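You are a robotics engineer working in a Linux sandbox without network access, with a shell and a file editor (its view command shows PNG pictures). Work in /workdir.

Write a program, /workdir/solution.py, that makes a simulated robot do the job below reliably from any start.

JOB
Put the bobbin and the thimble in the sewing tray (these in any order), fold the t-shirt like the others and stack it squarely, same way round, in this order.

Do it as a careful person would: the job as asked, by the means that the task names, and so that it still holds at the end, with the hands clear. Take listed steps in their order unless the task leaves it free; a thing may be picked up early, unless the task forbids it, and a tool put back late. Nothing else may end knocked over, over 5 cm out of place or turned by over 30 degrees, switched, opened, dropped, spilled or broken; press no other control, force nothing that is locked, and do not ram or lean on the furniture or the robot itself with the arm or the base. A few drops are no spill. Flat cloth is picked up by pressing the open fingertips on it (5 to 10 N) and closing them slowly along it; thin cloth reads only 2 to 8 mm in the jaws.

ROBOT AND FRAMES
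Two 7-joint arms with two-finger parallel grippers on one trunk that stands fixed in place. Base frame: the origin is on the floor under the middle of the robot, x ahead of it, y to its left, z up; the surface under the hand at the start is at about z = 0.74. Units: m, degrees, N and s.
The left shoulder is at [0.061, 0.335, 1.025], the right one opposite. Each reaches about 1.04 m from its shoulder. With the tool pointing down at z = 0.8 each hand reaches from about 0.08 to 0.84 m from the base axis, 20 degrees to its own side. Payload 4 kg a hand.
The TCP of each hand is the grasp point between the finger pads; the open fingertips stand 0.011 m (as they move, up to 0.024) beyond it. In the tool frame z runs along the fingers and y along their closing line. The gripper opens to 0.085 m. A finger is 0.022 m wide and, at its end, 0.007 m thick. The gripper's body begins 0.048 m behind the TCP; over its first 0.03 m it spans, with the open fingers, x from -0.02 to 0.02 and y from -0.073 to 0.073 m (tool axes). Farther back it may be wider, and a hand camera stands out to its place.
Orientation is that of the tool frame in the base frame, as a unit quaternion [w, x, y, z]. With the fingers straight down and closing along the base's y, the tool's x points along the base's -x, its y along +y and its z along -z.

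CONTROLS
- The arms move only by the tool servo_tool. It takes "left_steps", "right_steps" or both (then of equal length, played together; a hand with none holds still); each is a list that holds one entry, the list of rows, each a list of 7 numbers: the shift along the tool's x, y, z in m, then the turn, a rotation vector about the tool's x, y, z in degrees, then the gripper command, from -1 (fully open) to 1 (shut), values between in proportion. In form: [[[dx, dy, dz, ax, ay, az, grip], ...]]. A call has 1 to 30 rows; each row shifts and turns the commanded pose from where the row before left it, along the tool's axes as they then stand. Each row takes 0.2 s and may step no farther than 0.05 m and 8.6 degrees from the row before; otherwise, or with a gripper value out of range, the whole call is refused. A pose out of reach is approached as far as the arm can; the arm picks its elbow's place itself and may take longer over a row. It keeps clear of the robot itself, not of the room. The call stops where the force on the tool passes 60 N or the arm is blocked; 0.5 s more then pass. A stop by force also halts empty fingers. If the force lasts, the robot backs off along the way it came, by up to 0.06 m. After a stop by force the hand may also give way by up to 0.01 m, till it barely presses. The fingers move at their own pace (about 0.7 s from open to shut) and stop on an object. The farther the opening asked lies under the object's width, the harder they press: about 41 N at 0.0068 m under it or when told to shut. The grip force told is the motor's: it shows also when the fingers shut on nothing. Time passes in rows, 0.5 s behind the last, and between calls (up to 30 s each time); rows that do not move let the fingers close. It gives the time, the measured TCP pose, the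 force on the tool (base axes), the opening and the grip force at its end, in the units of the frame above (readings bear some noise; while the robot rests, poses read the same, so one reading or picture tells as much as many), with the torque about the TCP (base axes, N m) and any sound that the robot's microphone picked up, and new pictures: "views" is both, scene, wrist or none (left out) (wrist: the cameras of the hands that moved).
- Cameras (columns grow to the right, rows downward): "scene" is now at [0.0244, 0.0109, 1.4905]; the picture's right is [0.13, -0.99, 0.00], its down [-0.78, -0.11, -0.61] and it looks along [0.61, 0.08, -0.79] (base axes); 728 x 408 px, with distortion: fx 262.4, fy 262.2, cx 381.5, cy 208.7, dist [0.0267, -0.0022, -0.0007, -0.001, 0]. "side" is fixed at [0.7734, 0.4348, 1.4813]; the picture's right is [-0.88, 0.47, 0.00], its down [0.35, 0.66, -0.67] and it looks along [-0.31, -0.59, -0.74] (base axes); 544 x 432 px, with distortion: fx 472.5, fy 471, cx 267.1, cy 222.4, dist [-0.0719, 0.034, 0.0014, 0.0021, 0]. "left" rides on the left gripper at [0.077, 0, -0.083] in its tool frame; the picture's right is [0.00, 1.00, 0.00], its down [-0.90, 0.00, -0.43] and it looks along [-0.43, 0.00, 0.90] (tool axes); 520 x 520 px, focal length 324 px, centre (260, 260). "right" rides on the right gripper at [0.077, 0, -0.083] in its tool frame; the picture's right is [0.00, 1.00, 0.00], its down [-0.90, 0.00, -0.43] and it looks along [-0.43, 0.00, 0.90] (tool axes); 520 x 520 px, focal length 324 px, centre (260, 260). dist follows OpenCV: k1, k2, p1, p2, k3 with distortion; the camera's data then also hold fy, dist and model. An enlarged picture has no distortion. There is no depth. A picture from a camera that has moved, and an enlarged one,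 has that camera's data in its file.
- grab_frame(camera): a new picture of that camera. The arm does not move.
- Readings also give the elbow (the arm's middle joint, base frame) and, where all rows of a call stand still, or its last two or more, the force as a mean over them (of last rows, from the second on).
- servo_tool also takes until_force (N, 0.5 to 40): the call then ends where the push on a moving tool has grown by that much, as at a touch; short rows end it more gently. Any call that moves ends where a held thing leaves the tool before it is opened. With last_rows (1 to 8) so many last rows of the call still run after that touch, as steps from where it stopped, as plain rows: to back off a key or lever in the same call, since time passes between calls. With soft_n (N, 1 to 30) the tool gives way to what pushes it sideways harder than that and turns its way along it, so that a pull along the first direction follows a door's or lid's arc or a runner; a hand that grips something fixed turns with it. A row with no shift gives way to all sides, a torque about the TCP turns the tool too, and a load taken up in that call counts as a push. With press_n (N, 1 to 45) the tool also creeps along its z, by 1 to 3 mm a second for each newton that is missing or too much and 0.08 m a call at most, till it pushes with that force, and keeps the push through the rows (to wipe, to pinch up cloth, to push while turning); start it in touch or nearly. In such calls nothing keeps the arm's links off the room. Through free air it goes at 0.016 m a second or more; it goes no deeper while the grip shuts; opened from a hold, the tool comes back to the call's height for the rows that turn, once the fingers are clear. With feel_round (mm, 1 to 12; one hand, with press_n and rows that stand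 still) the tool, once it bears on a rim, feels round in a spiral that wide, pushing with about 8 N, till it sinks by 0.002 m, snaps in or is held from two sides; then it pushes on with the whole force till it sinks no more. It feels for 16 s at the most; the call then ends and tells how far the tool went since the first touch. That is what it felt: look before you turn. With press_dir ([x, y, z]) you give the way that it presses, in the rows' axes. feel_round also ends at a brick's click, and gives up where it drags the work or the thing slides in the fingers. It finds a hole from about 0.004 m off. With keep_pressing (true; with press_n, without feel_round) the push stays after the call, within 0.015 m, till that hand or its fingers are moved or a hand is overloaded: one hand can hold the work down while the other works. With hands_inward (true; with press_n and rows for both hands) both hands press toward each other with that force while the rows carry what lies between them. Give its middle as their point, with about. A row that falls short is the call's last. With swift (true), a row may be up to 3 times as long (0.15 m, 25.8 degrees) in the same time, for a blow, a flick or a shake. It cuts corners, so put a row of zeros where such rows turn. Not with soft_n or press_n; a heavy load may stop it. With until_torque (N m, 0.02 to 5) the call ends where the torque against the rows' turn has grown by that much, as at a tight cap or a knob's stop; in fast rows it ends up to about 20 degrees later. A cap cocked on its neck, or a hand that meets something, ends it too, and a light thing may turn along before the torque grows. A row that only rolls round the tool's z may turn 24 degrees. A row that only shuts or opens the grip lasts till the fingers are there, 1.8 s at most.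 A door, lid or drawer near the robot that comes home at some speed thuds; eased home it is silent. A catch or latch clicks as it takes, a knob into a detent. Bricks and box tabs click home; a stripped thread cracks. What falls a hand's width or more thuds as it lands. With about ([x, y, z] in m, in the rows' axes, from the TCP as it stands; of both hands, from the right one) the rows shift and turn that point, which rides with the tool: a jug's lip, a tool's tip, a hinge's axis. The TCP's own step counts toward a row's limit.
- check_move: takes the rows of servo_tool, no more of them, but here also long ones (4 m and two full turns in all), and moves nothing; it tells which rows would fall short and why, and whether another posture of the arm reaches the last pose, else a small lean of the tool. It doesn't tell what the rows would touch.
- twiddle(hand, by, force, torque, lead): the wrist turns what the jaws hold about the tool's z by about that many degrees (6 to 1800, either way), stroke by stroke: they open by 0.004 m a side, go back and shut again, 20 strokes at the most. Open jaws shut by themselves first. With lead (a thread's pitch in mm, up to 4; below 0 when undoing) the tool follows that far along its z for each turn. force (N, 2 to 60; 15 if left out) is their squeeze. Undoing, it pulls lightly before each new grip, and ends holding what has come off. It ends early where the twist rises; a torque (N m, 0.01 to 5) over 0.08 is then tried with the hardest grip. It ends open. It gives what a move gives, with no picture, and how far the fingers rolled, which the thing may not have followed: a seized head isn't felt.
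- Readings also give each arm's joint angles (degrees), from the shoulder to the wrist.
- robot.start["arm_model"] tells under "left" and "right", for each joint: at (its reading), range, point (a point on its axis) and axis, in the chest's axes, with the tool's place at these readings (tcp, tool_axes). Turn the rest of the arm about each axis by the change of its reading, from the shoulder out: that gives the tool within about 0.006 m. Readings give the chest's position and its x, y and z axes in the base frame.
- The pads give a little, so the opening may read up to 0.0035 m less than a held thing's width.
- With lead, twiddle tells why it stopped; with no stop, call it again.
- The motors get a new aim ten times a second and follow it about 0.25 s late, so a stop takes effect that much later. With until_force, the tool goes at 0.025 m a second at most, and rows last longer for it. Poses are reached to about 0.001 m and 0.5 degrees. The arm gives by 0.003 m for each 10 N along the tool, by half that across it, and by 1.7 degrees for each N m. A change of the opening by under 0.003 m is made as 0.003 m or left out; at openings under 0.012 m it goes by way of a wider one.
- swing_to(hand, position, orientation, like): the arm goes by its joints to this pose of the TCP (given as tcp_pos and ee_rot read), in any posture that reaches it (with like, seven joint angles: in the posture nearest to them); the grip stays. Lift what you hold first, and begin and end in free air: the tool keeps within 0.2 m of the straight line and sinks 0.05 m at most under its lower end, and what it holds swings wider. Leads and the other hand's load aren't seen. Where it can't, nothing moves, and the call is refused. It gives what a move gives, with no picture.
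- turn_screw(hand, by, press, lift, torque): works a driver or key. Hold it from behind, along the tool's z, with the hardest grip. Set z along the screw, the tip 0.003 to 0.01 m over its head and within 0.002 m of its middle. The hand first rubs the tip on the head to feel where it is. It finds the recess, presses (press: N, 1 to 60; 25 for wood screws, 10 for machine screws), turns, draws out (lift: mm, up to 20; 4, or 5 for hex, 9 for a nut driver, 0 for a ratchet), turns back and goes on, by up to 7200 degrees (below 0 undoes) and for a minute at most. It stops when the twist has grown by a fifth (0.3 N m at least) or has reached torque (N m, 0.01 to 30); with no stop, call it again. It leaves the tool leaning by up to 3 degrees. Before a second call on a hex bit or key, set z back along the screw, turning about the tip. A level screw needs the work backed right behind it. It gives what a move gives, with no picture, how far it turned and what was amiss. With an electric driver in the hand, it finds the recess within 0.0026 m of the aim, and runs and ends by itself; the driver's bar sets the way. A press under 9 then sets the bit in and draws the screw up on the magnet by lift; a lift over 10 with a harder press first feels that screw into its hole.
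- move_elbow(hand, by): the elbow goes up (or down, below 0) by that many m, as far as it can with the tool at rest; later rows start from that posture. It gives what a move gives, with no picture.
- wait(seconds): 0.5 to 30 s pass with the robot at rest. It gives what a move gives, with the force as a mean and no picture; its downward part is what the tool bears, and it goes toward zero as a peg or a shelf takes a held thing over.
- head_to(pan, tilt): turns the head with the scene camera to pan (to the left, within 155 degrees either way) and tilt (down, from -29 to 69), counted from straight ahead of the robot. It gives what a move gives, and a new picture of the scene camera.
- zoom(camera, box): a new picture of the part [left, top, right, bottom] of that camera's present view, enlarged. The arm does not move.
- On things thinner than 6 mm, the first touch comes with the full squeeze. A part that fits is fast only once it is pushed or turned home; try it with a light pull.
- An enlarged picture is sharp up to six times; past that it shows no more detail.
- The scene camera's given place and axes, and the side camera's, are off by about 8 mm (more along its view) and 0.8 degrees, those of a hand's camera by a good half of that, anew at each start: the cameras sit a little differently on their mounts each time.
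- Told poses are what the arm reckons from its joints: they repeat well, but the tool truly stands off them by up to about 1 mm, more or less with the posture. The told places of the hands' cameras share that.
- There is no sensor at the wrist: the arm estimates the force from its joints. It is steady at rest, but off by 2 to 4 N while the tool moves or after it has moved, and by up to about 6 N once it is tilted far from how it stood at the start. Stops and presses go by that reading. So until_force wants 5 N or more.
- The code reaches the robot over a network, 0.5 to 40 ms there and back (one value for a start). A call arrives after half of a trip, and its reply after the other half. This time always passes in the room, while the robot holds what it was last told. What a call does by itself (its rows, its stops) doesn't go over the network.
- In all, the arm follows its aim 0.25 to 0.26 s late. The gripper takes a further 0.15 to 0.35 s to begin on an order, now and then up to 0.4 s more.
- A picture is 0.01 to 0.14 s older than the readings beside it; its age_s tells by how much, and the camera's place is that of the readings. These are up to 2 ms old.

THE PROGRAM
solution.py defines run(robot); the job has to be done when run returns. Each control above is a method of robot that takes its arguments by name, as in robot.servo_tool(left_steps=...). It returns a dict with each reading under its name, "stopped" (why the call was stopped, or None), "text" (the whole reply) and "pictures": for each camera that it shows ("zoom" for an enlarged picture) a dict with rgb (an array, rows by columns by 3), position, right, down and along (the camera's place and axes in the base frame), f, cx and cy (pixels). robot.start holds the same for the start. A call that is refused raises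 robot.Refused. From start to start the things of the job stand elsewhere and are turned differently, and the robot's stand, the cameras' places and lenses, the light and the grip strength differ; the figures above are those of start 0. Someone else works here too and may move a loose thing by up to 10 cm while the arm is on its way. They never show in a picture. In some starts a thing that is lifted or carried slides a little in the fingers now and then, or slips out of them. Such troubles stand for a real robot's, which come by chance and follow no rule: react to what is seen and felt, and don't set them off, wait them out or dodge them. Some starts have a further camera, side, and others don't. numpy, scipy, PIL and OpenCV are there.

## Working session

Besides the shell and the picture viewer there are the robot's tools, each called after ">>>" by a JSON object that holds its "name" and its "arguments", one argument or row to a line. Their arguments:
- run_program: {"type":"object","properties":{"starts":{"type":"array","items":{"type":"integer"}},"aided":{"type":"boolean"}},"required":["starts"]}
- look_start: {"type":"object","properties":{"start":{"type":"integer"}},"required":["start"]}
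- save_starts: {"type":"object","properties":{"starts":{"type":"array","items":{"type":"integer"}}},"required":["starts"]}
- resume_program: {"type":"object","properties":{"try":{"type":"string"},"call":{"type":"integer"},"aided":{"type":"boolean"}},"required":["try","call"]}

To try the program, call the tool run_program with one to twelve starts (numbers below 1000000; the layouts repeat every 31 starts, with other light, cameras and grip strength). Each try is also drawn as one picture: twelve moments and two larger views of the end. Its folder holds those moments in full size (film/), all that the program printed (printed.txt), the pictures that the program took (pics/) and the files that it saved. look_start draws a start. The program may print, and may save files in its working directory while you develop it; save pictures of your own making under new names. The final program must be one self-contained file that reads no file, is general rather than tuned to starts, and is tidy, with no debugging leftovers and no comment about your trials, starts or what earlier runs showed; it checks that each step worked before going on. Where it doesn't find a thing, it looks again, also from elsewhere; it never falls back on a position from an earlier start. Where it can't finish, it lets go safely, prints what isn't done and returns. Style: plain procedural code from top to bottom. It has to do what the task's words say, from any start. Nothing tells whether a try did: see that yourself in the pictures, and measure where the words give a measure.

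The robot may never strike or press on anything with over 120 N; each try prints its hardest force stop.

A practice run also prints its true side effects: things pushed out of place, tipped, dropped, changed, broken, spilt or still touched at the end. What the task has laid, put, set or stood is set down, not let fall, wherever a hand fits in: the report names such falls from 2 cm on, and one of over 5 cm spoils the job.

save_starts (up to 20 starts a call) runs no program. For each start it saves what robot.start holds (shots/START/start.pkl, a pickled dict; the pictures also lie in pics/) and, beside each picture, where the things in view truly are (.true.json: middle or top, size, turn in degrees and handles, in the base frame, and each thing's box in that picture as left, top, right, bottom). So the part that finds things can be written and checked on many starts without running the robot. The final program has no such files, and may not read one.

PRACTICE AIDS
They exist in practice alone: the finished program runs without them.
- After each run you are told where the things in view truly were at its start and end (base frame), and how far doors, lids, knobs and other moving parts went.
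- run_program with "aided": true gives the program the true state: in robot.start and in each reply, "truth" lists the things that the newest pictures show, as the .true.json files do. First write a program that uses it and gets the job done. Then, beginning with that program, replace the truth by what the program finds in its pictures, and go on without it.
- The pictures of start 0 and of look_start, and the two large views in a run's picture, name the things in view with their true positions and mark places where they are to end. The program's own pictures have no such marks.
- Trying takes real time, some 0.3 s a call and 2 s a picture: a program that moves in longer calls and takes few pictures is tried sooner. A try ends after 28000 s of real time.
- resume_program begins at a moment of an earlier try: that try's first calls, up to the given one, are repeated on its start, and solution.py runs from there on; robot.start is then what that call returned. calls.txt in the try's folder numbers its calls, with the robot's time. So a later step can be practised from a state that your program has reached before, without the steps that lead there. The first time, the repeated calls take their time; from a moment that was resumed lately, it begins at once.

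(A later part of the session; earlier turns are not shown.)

View /workdir/tmp/m0.png

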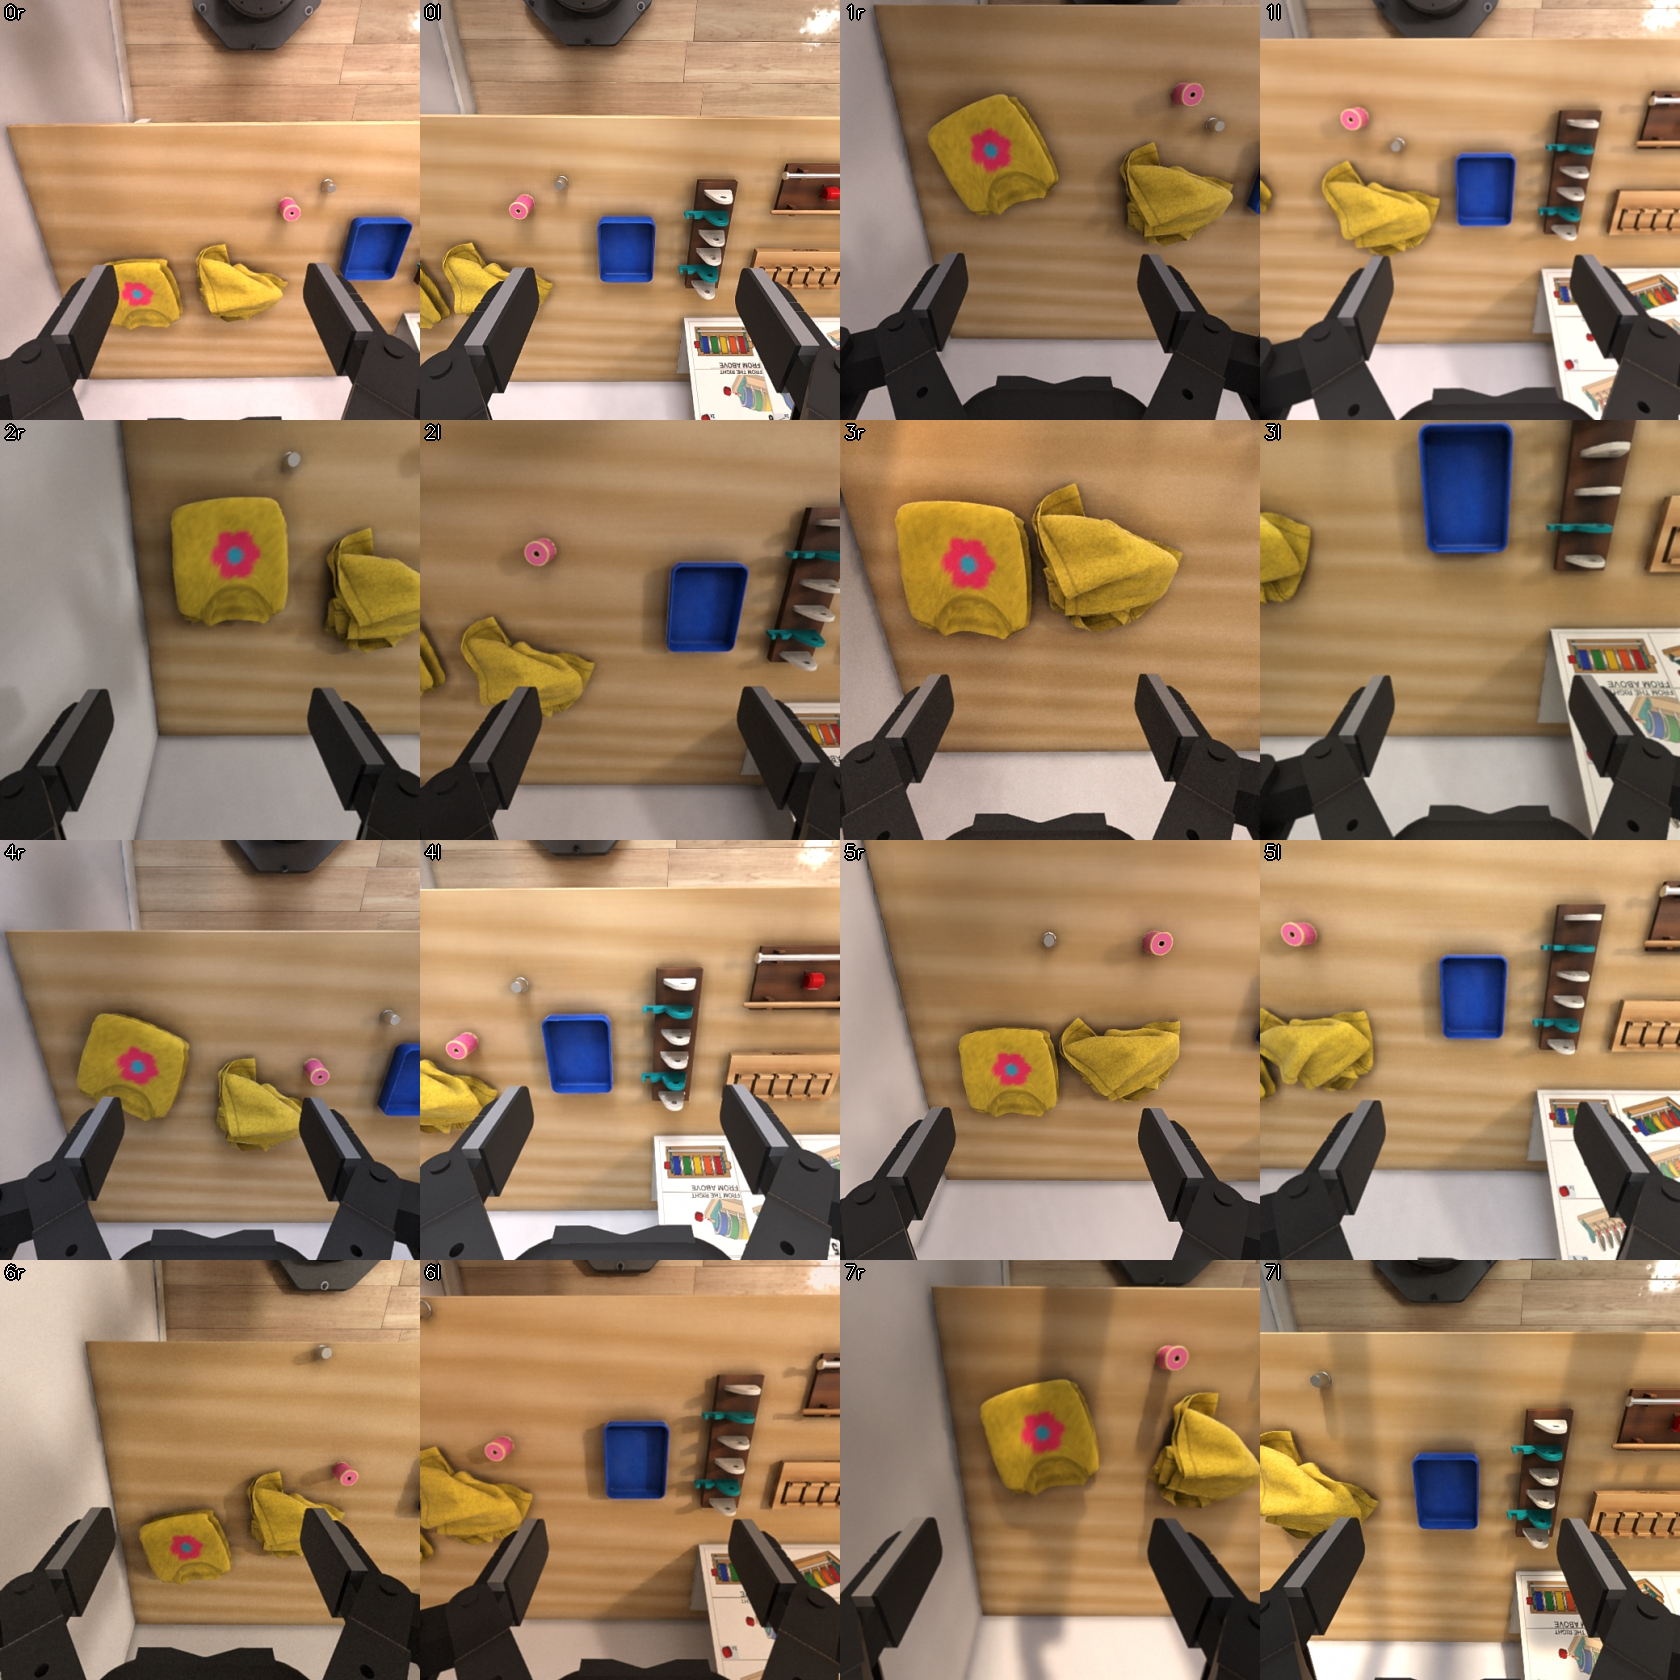

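View /workdir/tmp/m1.png

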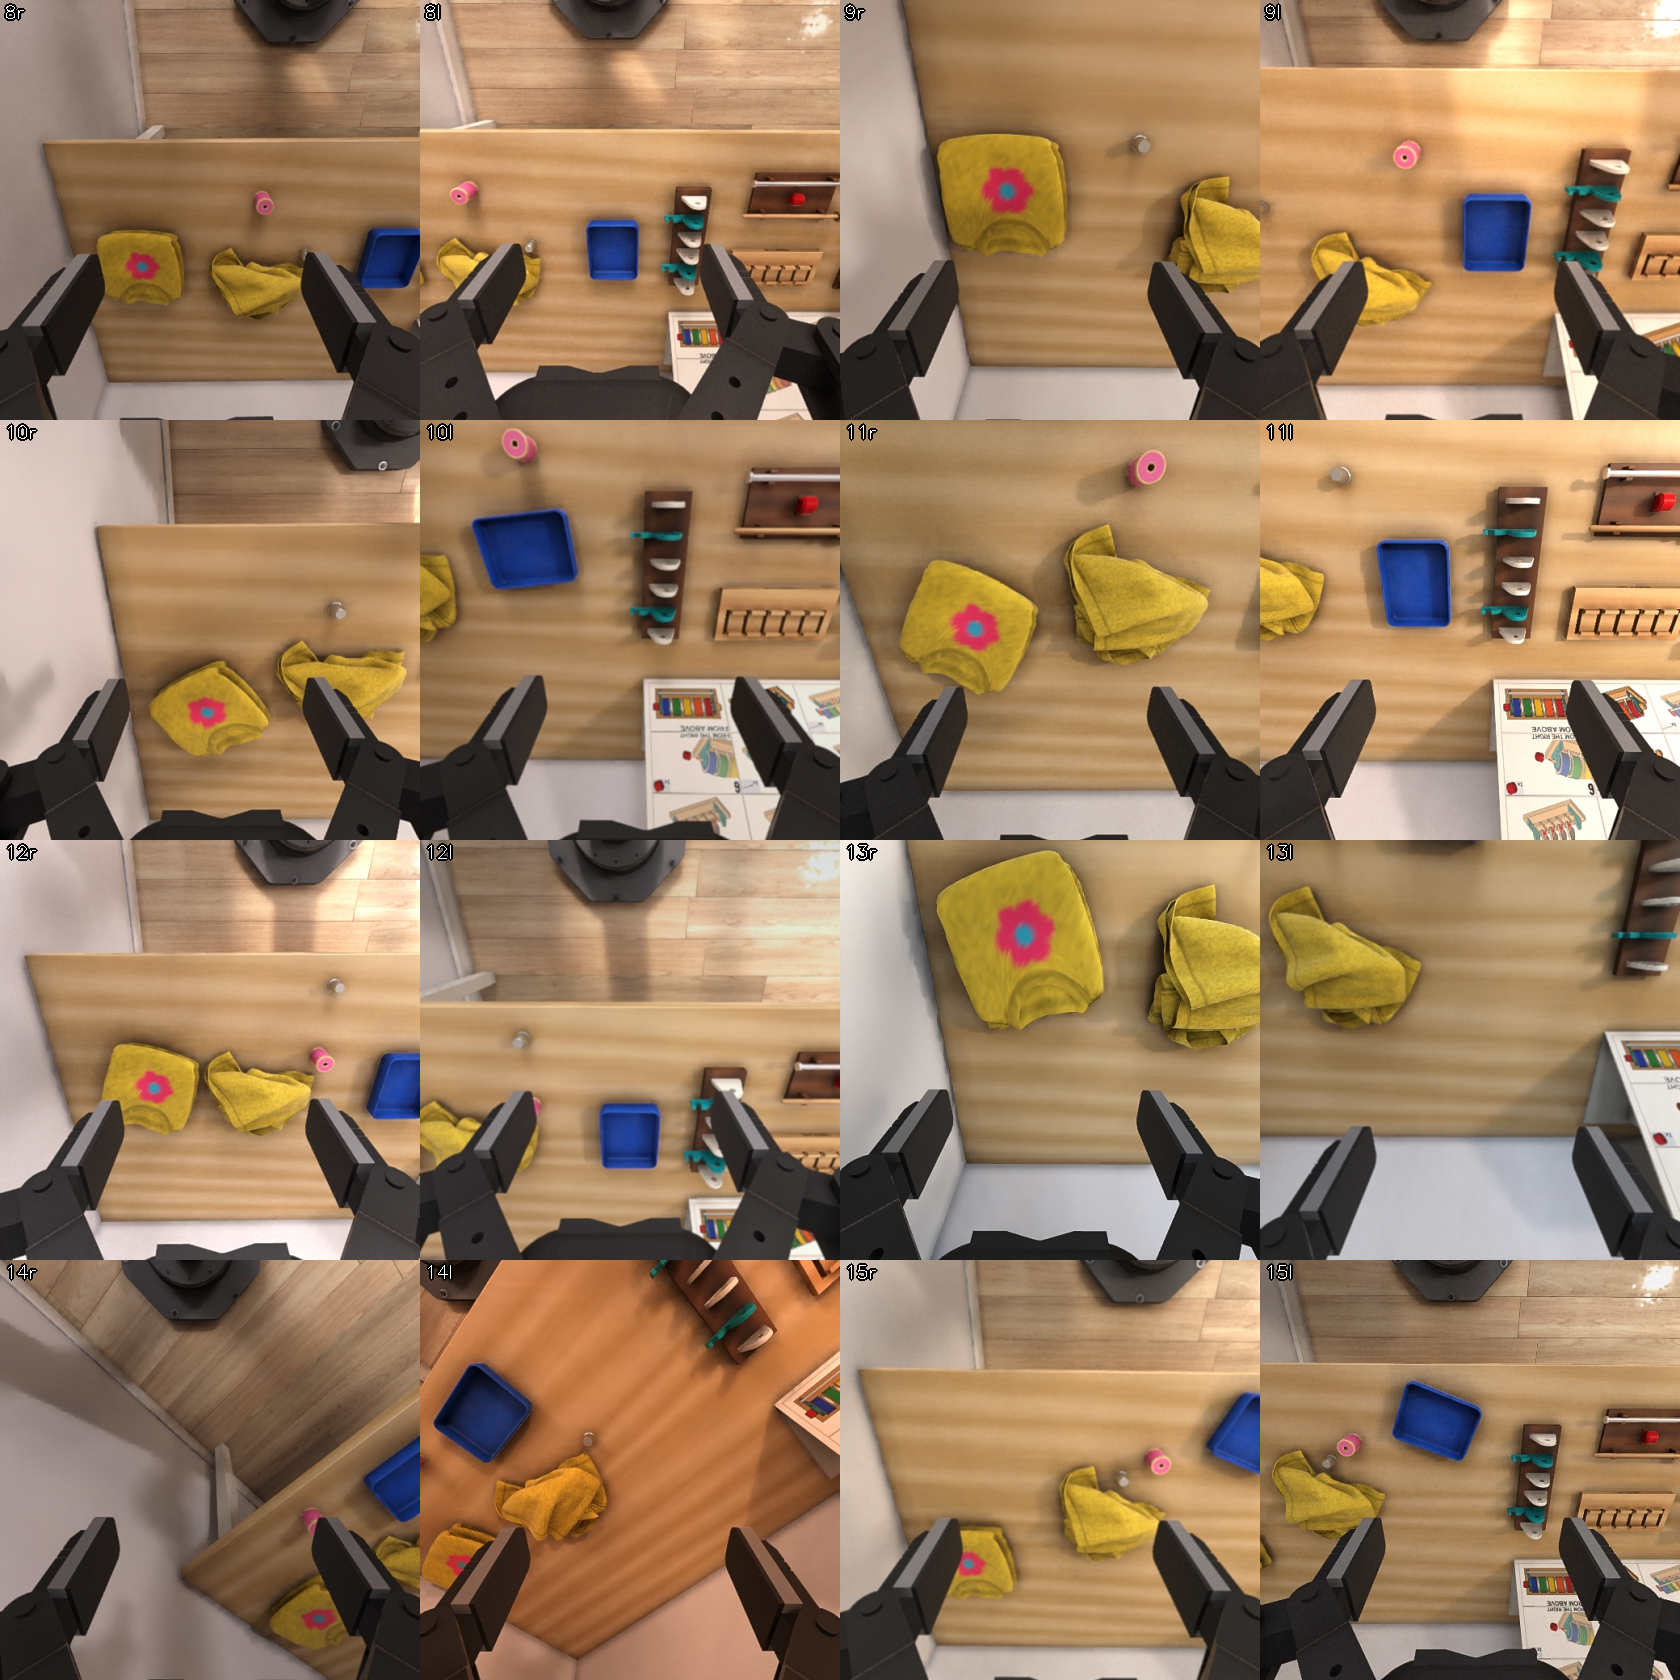

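View /workdir/tmp/m2.png

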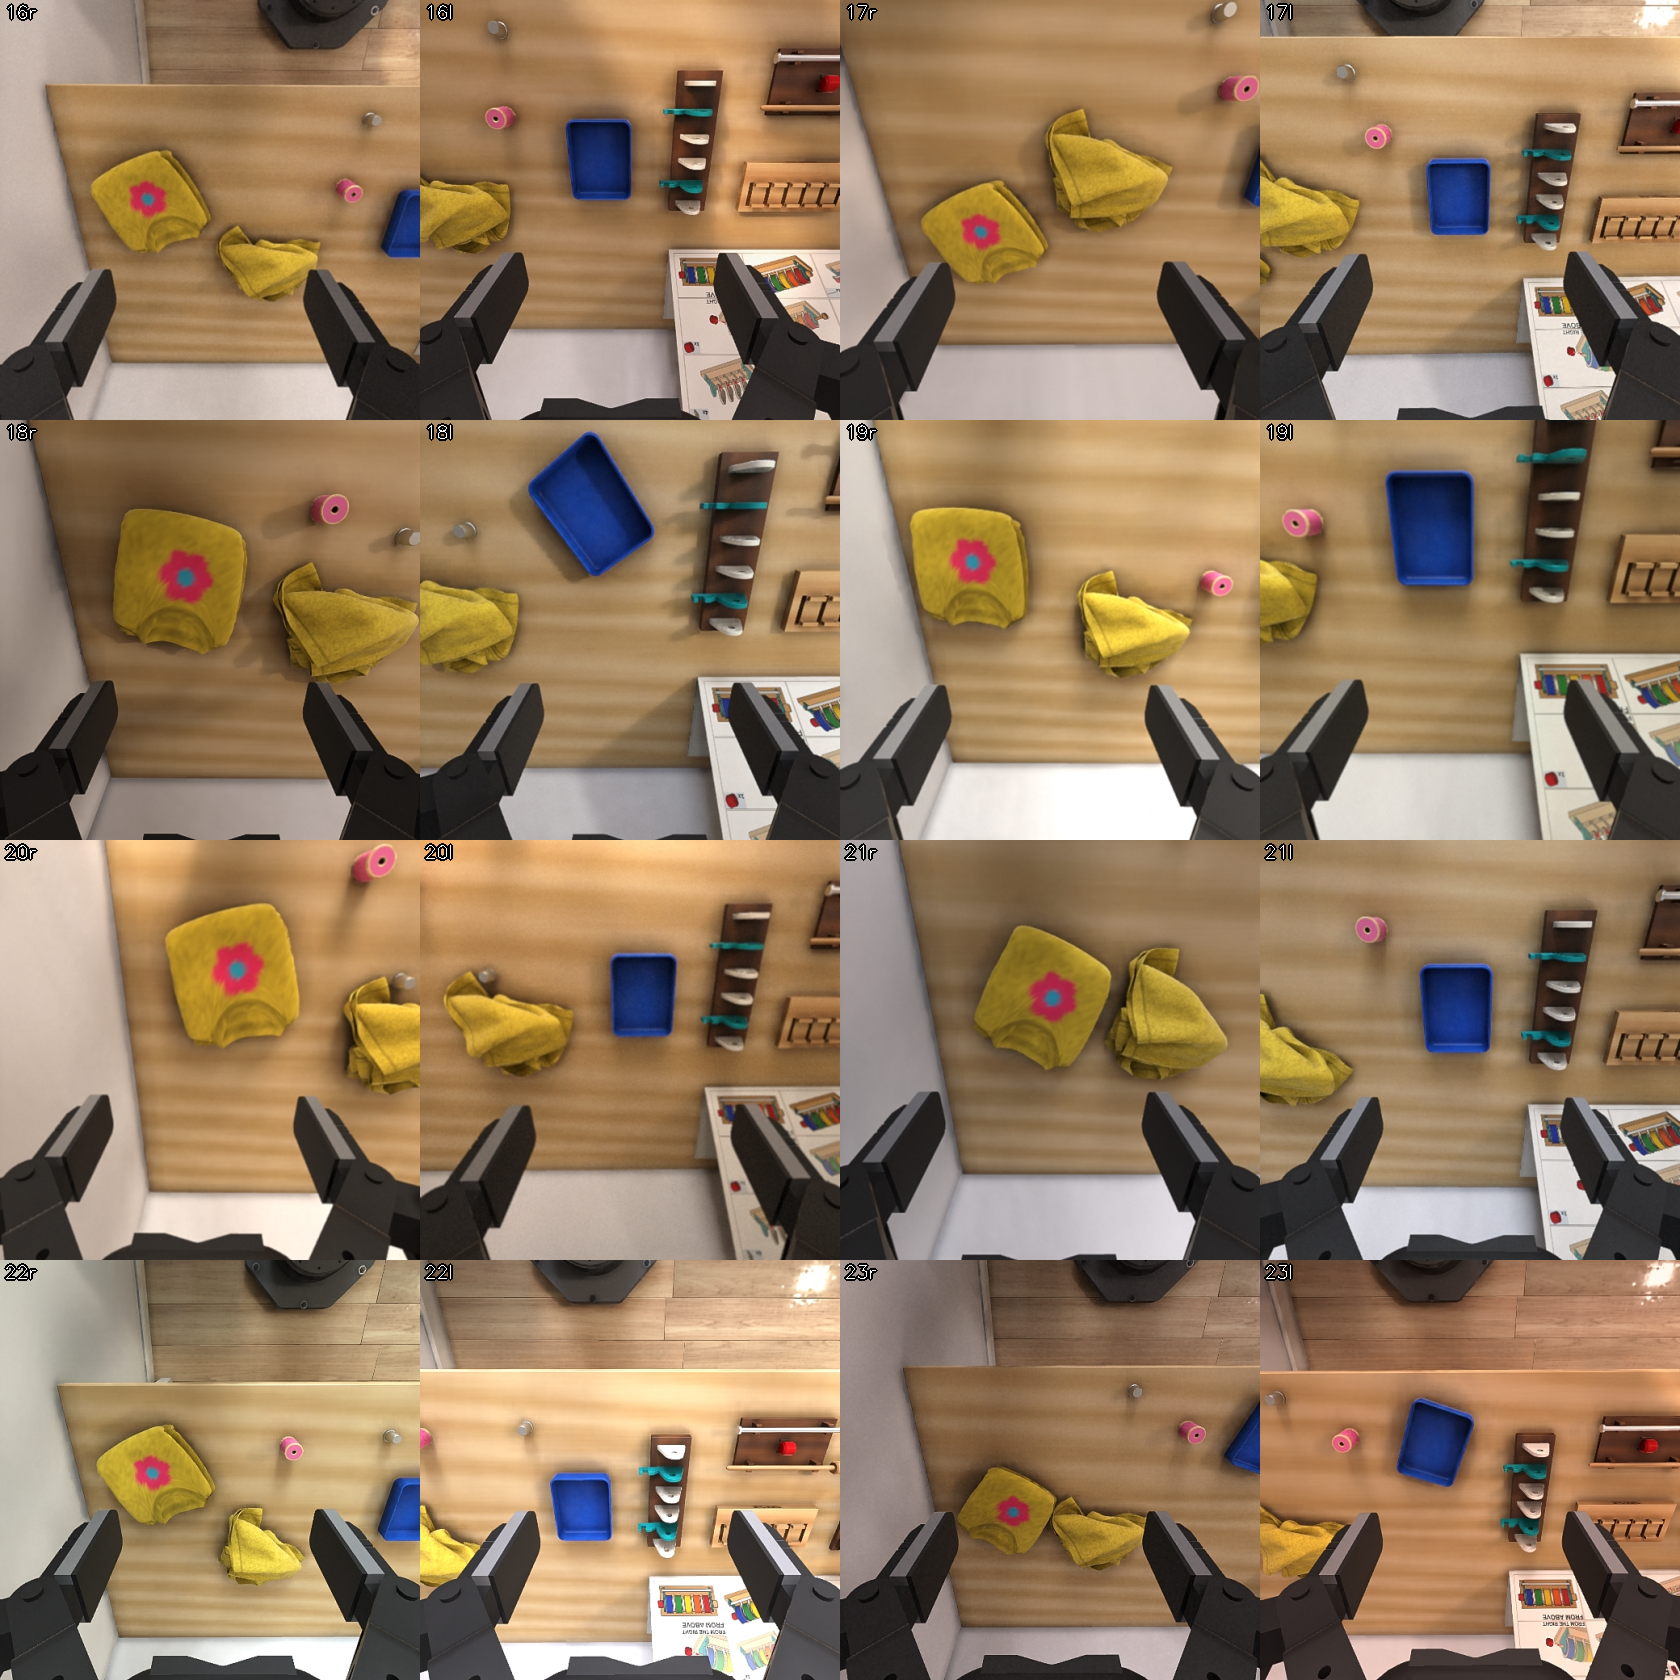

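View /workdir/tmp/m3.png

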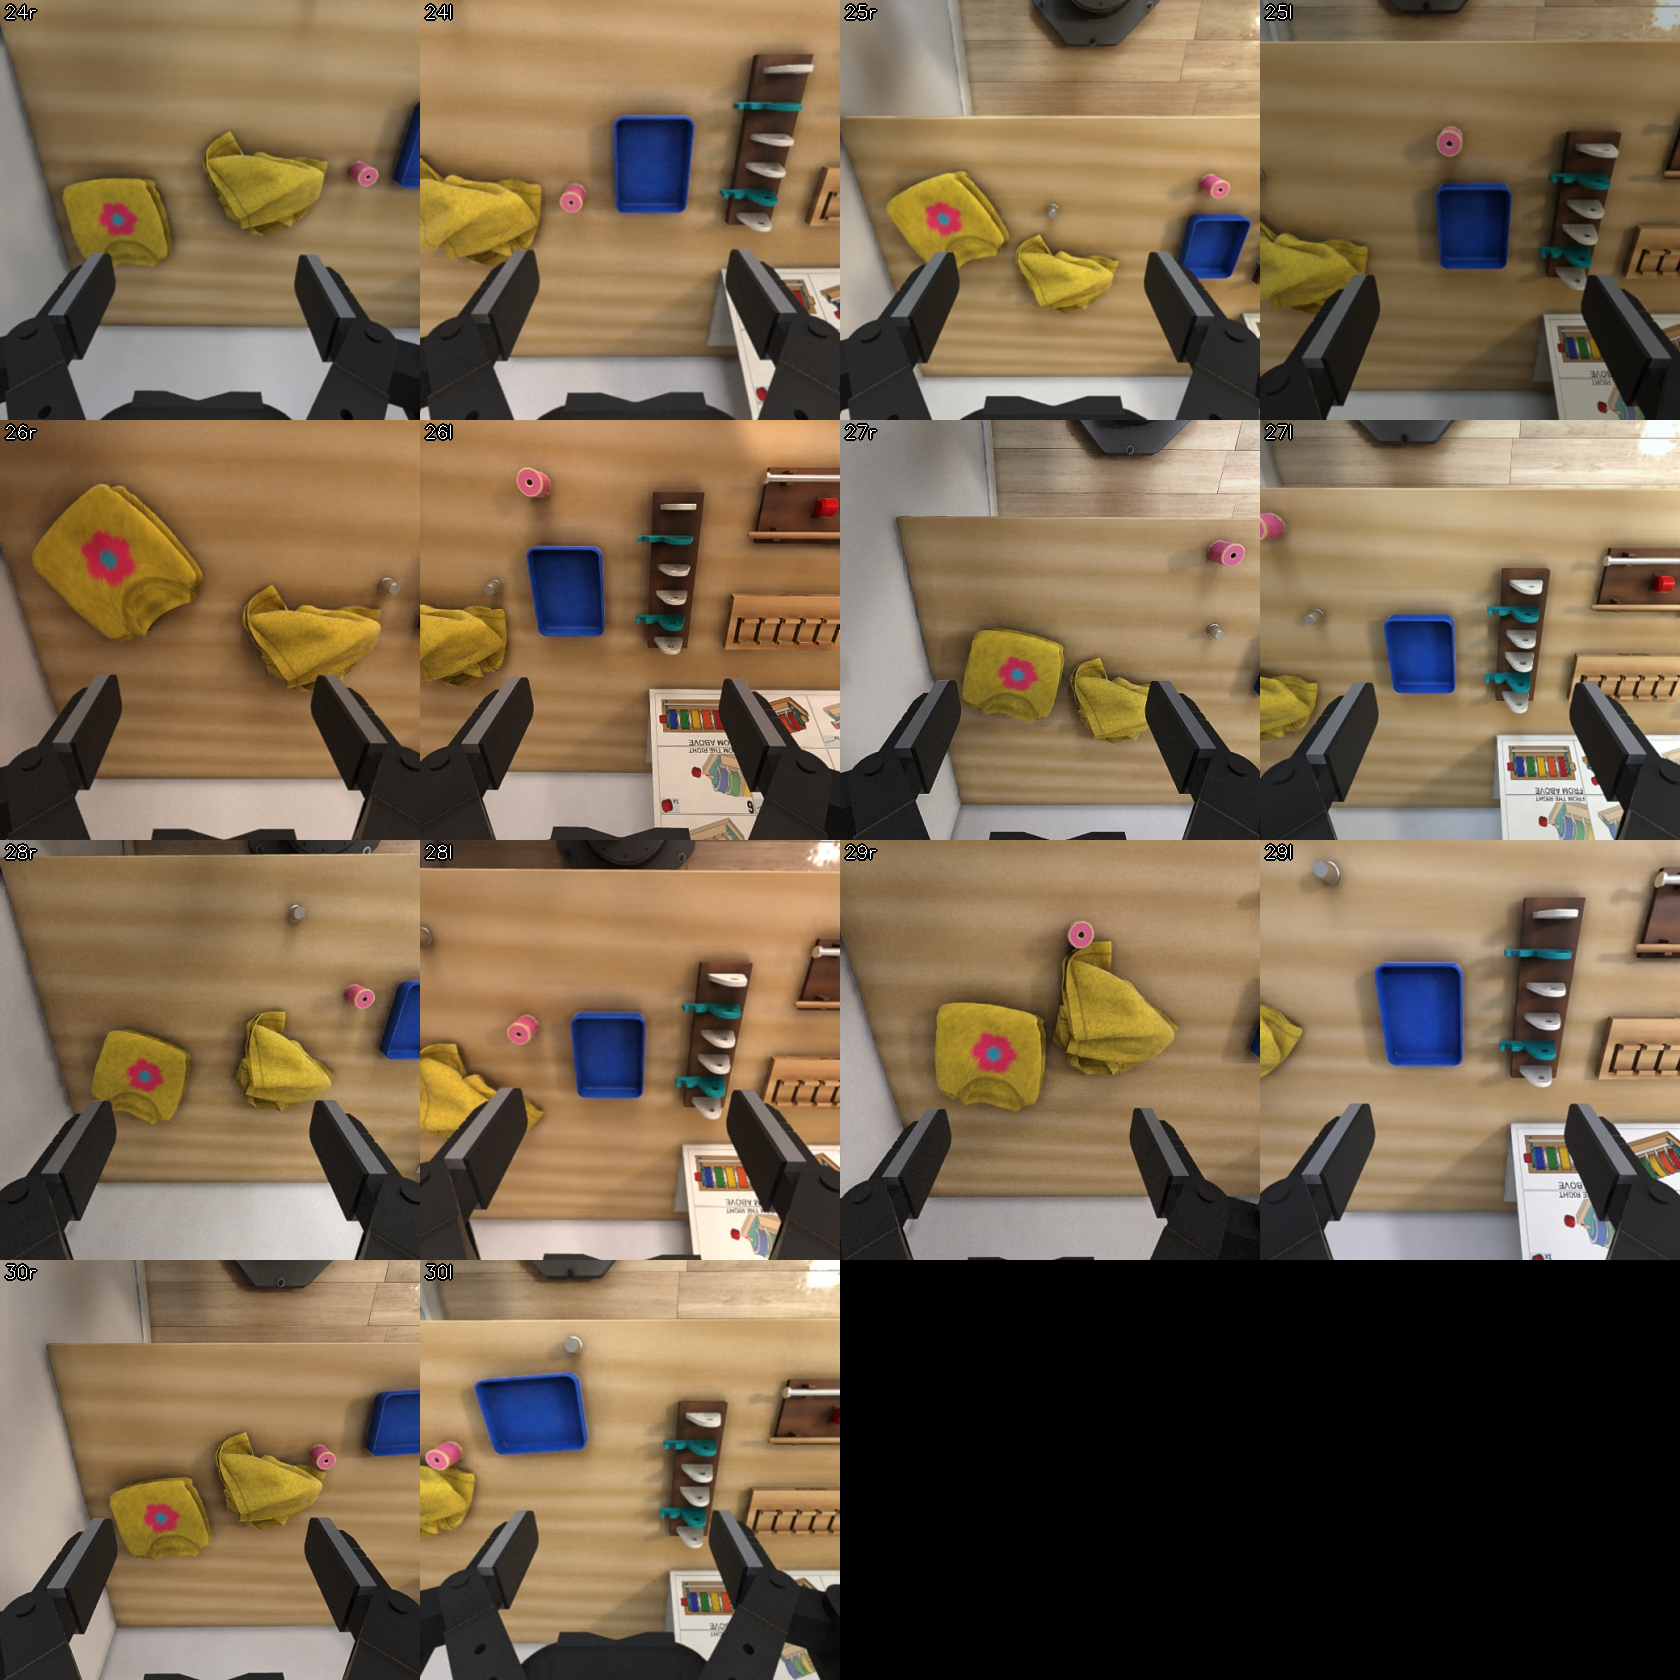

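```bash
cd /workdir; cat > tmp/tab.py <<'E'
import json,glob,pickle
for s in range(31):
    th={}
    for f in glob.glob(f'shots/{s}/pics/*.true.json'):
        for t in json.load(open(f))['things']:
            th.setdefault(t['name'],t)
    d=pickle.load(open(f'shots/{s}/start.pkl','rb'))
    t=th['baby t-shirt']
    print(s,'side' in d['pictures'] and 'S' or '-',d['pictures']['right']['f'],d['pictures']['left']['f'],'bob',th['bobbin']['centre'][:2],'thi',th['thimble']['centre'][:2],'tray',th['sewing tray']['centre'][:2],th['sewing tray']['yaw'],'hold',th.get('upright holder',{}).get('centre',[0,0])[:2])
    print('    c',t['centre'],'own',t['own_corners'],'neck',t['neck'],t['top_z'],t['lies_open'])
print(th.keys())
E
python3 tmp/tab.py
```

```text
0 S 323.5 323.5 bob [0.543, -0.034] thi [0.504, 0.032] tray [0.632, 0.14] 0.0 hold [0.612, 0.29]
    c [0.728, -0.117, 0.763] own [[0.775, -0.174, 0.775], [0.625, -0.151, 0.742], [0.73, -0.02, 0.741], [0.797, -0.16, 0.767]] neck [0.786, -0.173, 0.742] 0.81 0.25
1 S 323.5 323.5 bob [0.41, -0.063] thi [0.453, -0.006] tray [0.532, 0.14] 0.0 hold [0.512, 0.29]
    c [0.579, -0.047, 0.763] own [[0.636, -0.095, 0.775], [0.484, -0.1, 0.742], [0.563, 0.049, 0.741], [0.655, -0.077, 0.767]] neck [0.647, -0.091, 0.742] 0.81 0.25
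2 S 323.5 323.5 bob [0.351, -0.08] thi [0.369, -0.288] tray [0.432, 0.14] 0.0 hold [0.412, 0.29]
    c [0.55, -0.131, 0.763] own [[0.603, -0.183, 0.775], [0.451, -0.176, 0.742], [0.541, -0.034, 0.741], [0.623, -0.167, 0.767]] neck [0.614, -0.18, 0.742] 0.81 0.25
3 S 323.5 323.5 bob [0.308, 0.007] thi [0.286, -0.13] tray [0.432, 0.14] 0.0 hold [0.412, 0.29]
    c [0.488, -0.17, 0.763] own [[0.542, -0.22, 0.775], [0.39, -0.217, 0.742], [0.477, -0.073, 0.741], [0.562, -0.204, 0.767]] neck [0.553, -0.218, 0.742] 0.81 0.25
4 S 323.5 323.5 bob [0.612, -0.089] thi [0.523, 0.012] tray [0.632, 0.09] 0.0 hold [0.612, 0.24]
    c [0.703, -0.172, 0.763] own [[0.744, -0.234, 0.775], [0.597, -0.196, 0.742], [0.714, -0.076, 0.741], [0.767, -0.222, 0.767]] neck [0.755, -0.234, 0.742] 0.81 0.25
5 S 323.5 323.5 bob [0.388, -0.159] thi [0.386, -0.308] tray [0.482, 0.09] 0.0 hold [0.462, 0.24]
    c [0.574, -0.179, 0.763] own [[0.645, -0.2, 0.775], [0.508, -0.265, 0.742], [0.521, -0.097, 0.741], [0.656, -0.176, 0.767]] neck [0.654, -0.192, 0.742] 0.81 0.25
6 S 323.5 323.5 bob [0.608, -0.175] thi [0.417, -0.244] tray [0.632, 0.04] 0.0 hold [0.612, 0.19]
    c [0.715, -0.252, 0.763] own [[0.765, -0.307, 0.775], [0.614, -0.292, 0.742], [0.711, -0.155, 0.741], [0.786, -0.292, 0.767]] neck [0.776, -0.305, 0.742] 0.81 0.25
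7 S 323.5 323.5 bob [0.435, -0.226] thi [0.41, -0.076] tray [0.582, 0.09] 0.0 hold [0.562, 0.24]
    c [0.593, -0.136, 0.763] own [[0.627, -0.202, 0.775], [0.485, -0.148, 0.742], [0.614, -0.041, 0.741], [0.652, -0.193, 0.767]] neck [0.638, -0.203, 0.742] 0.81 0.25
8 S 323.5 323.5 bob [0.555, -0.222] thi [0.674, -0.127] tray [0.682, 0.04] 0.0 hold [0.662, 0.19]
    c [0.751, -0.216, 0.763] own [[0.813, -0.256, 0.775], [0.663, -0.28, 0.742], [0.722, -0.123, 0.741], [0.83, -0.236, 0.767]] neck [0.823, -0.251, 0.742] 0.81 0.25
9 S 323.5 323.5 bob [0.456, 0.015] thi [0.544, -0.222] tray [0.582, 0.14] 0.0 hold [0.562, 0.29]
    c [0.693, -0.075, 0.763] own [[0.737, -0.134, 0.775], [0.589, -0.104, 0.742], [0.699, 0.022, 0.741], [0.76, -0.121, 0.767]] neck [0.749, -0.133, 0.742] 0.81 0.25
10 S 323.5 323.5 bob [0.403, -0.148] thi [0.466, -0.418] tray [0.528, -0.16] 96.0 hold [0.562, 0.04]
    c [0.596, -0.386, 0.763] own [[0.665, -0.414, 0.775], [0.522, -0.465, 0.742], [0.551, -0.299, 0.741], [0.678, -0.391, 0.767]] neck [0.674, -0.407, 0.742] 0.81 0.25
11 S 323.5 323.5 bob [0.382, -0.12] thi [0.388, 0.052] tray [0.532, 0.14] 0.0 hold [0.512, 0.29]
    c [0.539, -0.112, 0.763] own [[0.592, -0.163, 0.775], [0.441, -0.158, 0.742], [0.529, -0.015, 0.741], [0.613, -0.147, 0.767]] neck [0.603, -0.16, 0.742] 0.81 0.25
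12 S 323.5 323.5 bob [0.572, -0.124] thi [0.449, -0.119] tray [0.632, 0.04] 0.0 hold [0.612, 0.19]
    c [0.654, -0.223, 0.763] own [[0.716, -0.263, 0.775], [0.567, -0.288, 0.742], [0.625, -0.13, 0.741], [0.733, -0.243, 0.767]] neck [0.726, -0.258, 0.742] 0.81 0.24
13 S 323.5 323.5 bob [0.259, -0.183] thi [0.34, -0.127] tray [0.296, 0.017] 178.0 hold [0.412, 0.29]
    c [0.516, -0.136, 0.763] own [[0.565, -0.192, 0.775], [0.414, -0.173, 0.742], [0.515, -0.038, 0.741], [0.587, -0.177, 0.767]] neck [0.576, -0.19, 0.742] 0.81 0.25
14 S 323.5 323.5 bob [0.554, 0.23] thi [0.516, 0.536] tray [0.474, 0.375] -43.0 hold [0.298, 0.709]
    c [0.633, 0.471, 0.763] own [[0.706, 0.475, 0.775], [0.601, 0.367, 0.742], [0.555, 0.528, 0.741], [0.708, 0.501, 0.767]] neck [0.712, 0.485, 0.742] 0.81 0.25
15 S 323.5 323.5 bob [0.532, -0.147] thi [0.569, -0.195] tray [0.493, 0.007] 69.0 hold [0.612, 0.19]
    c [0.654, -0.212, 0.763] own [[0.703, -0.268, 0.775], [0.552, -0.25, 0.742], [0.651, -0.115, 0.741], [0.724, -0.253, 0.767]] neck [0.714, -0.266, 0.742] 0.81 0.25
16 S 323.5 323.5 bob [0.514, -0.158] thi [0.401, -0.143] tray [0.582, -0.01] 0.0 hold [0.562, 0.14]
    c [0.677, -0.275, 0.763] own [[0.743, -0.309, 0.775], [0.596, -0.347, 0.742], [0.64, -0.185, 0.741], [0.758, -0.288, 0.767]] neck [0.752, -0.304, 0.742] 0.81 0.25
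17 S 323.5 323.5 bob [0.43, 0.023] thi [0.346, -0.013] tray [0.532, 0.14] 0.0 hold [0.512, 0.29]
    c [0.558, -0.14, 0.763] own [[0.61, -0.192, 0.775], [0.458, -0.184, 0.742], [0.55, -0.043, 0.741], [0.631, -0.177, 0.767]] neck [0.621, -0.19, 0.742] 0.81 0.25
18 S 323.5 323.5 bob [0.451, -0.216] thi [0.482, -0.108] tray [0.46, 0.06] -146.0 hold [0.512, 0.24]
    c [0.607, -0.162, 0.763] own [[0.668, -0.203, 0.775], [0.518, -0.225, 0.742], [0.58, -0.069, 0.741], [0.685, -0.184, 0.767]] neck [0.679, -0.199, 0.742] 0.81 0.25
19 S 323.5 323.5 bob [0.47, -0.067] thi [0.314, 0.005] tray [0.482, 0.09] 0.0 hold [0.462, 0.24]
    c [0.557, -0.185, 0.763] own [[0.61, -0.237, 0.775], [0.458, -0.23, 0.742], [0.548, -0.088, 0.741], [0.63, -0.221, 0.767]] neck [0.621, -0.234, 0.742] 0.81 0.25
20 S 323.5 323.5 bob [0.319, -0.24] thi [0.449, -0.155] tray [0.482, 0.09] 0.0 hold [0.462, 0.24]
    c [0.54, -0.131, 0.763] own [[0.599, -0.176, 0.775], [0.448, -0.187, 0.742], [0.52, -0.036, 0.741], [0.618, -0.157, 0.767]] neck [0.61, -0.172, 0.742] 0.81 0.25
21 S 323.5 323.5 bob [0.373, -0.018] thi [0.292, -0.212] tray [0.482, 0.09] 0.0 hold [0.462, 0.24]
    c [0.571, -0.199, 0.763] own [[0.602, -0.266, 0.775], [0.462, -0.206, 0.742], [0.596, -0.105, 0.741], [0.627, -0.258, 0.767]] neck [0.613, -0.267, 0.742] 0.81 0.25
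22 S 323.5 323.5 bob [0.503, -0.214] thi [0.487, -0.042] tray [0.632, 0.04] 0.0 hold [0.612, 0.19]
    c [0.743, -0.249, 0.763] own [[0.774, -0.316, 0.775], [0.635, -0.257, 0.742], [0.768, -0.155, 0.741], [0.799, -0.308, 0.767]] neck [0.786, -0.317, 0.742] 0.81 0.25
23 S 323.5 323.5 bob [0.505, -0.071] thi [0.439, -0.172] tray [0.514, 0.072] -19.0 hold [0.612, 0.24]
    c [0.731, -0.208, 0.763] own [[0.793, -0.248, 0.775], [0.644, -0.273, 0.742], [0.702, -0.115, 0.741], [0.81, -0.228, 0.767]] neck [0.803, -0.243, 0.742] 0.81 0.25
24 S 323.5 323.5 bob [0.526, -0.02] thi [0.277, -0.133] tray [0.482, 0.09] 0.0 hold [0.462, 0.24]
    c [0.555, -0.17, 0.763] own [[0.618, -0.208, 0.775], [0.469, -0.236, 0.742], [0.524, -0.078, 0.741], [0.634, -0.188, 0.767]] neck [0.628, -0.203, 0.742] 0.81 0.25
25 S 323.5 323.5 bob [0.509, 0.111] thi [0.559, -0.156] tray [0.632, 0.14] 0.0 hold [0.612, 0.29]
    c [0.705, -0.128, 0.763] own [[0.765, -0.172, 0.775], [0.614, -0.186, 0.742], [0.683, -0.033, 0.741], [0.783, -0.153, 0.767]] neck [0.775, -0.168, 0.742] 0.81 0.25
26 S 323.5 323.5 bob [0.392, 0.112] thi [0.526, 0.027] tray [0.532, 0.14] 0.0 hold [0.512, 0.29]
    c [0.612, -0.065, 0.763] own [[0.678, -0.099, 0.775], [0.531, -0.138, 0.742], [0.575, 0.025, 0.741], [0.693, -0.078, 0.767]] neck [0.688, -0.093, 0.742] 0.81 0.25
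27 S 323.5 323.5 bob [0.446, -0.042] thi [0.57, -0.015] tray [0.632, 0.14] 0.0 hold [0.612, 0.29]
    c [0.721, -0.152, 0.763] own [[0.777, -0.2, 0.775], [0.626, -0.204, 0.742], [0.706, -0.056, 0.741], [0.797, -0.183, 0.767]] neck [0.788, -0.197, 0.742] 0.81 0.25
28 S 323.5 323.5 bob [0.439, -0.126] thi [0.322, -0.237] tray [0.482, -0.01] 0.0 hold [0.462, 0.14]
    c [0.578, -0.232, 0.763] own [[0.611, -0.298, 0.775], [0.47, -0.242, 0.742], [0.601, -0.138, 0.741], [0.636, -0.29, 0.767]] neck [0.622, -0.299, 0.742] 0.81 0.25
29 S 323.5 323.5 bob [0.423, -0.184] thi [0.377, 0.05] tray [0.532, 0.14] 0.0 hold [0.512, 0.29]
    c [0.541, -0.134, 0.763] own [[0.577, -0.199, 0.775], [0.434, -0.149, 0.742], [0.561, -0.039, 0.741], [0.601, -0.189, 0.767]] neck [0.588, -0.2, 0.742] 0.81 0.25
30 S 323.5 323.5 bob [0.572, -0.074] thi [0.431, 0.122] tray [0.515, 0.064] -86.0 hold [0.612, 0.29]
    c [0.634, -0.157, 0.763] own [[0.689, -0.207, 0.775], [0.538, -0.207, 0.742], [0.621, -0.061, 0.741], [0.709, -0.19, 0.767]] neck [0.7, -0.204, 0.742] 0.81 0.25
dict_keys(['bobbin', 'tee tray', 'thimble', 'baby t-shirt', 'reel divider', 'end cheek', 'sewing tray', 'upright holder', 'guide bar', 'rod knob', 'folded baby t-shirt', 'rod holder'])
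```

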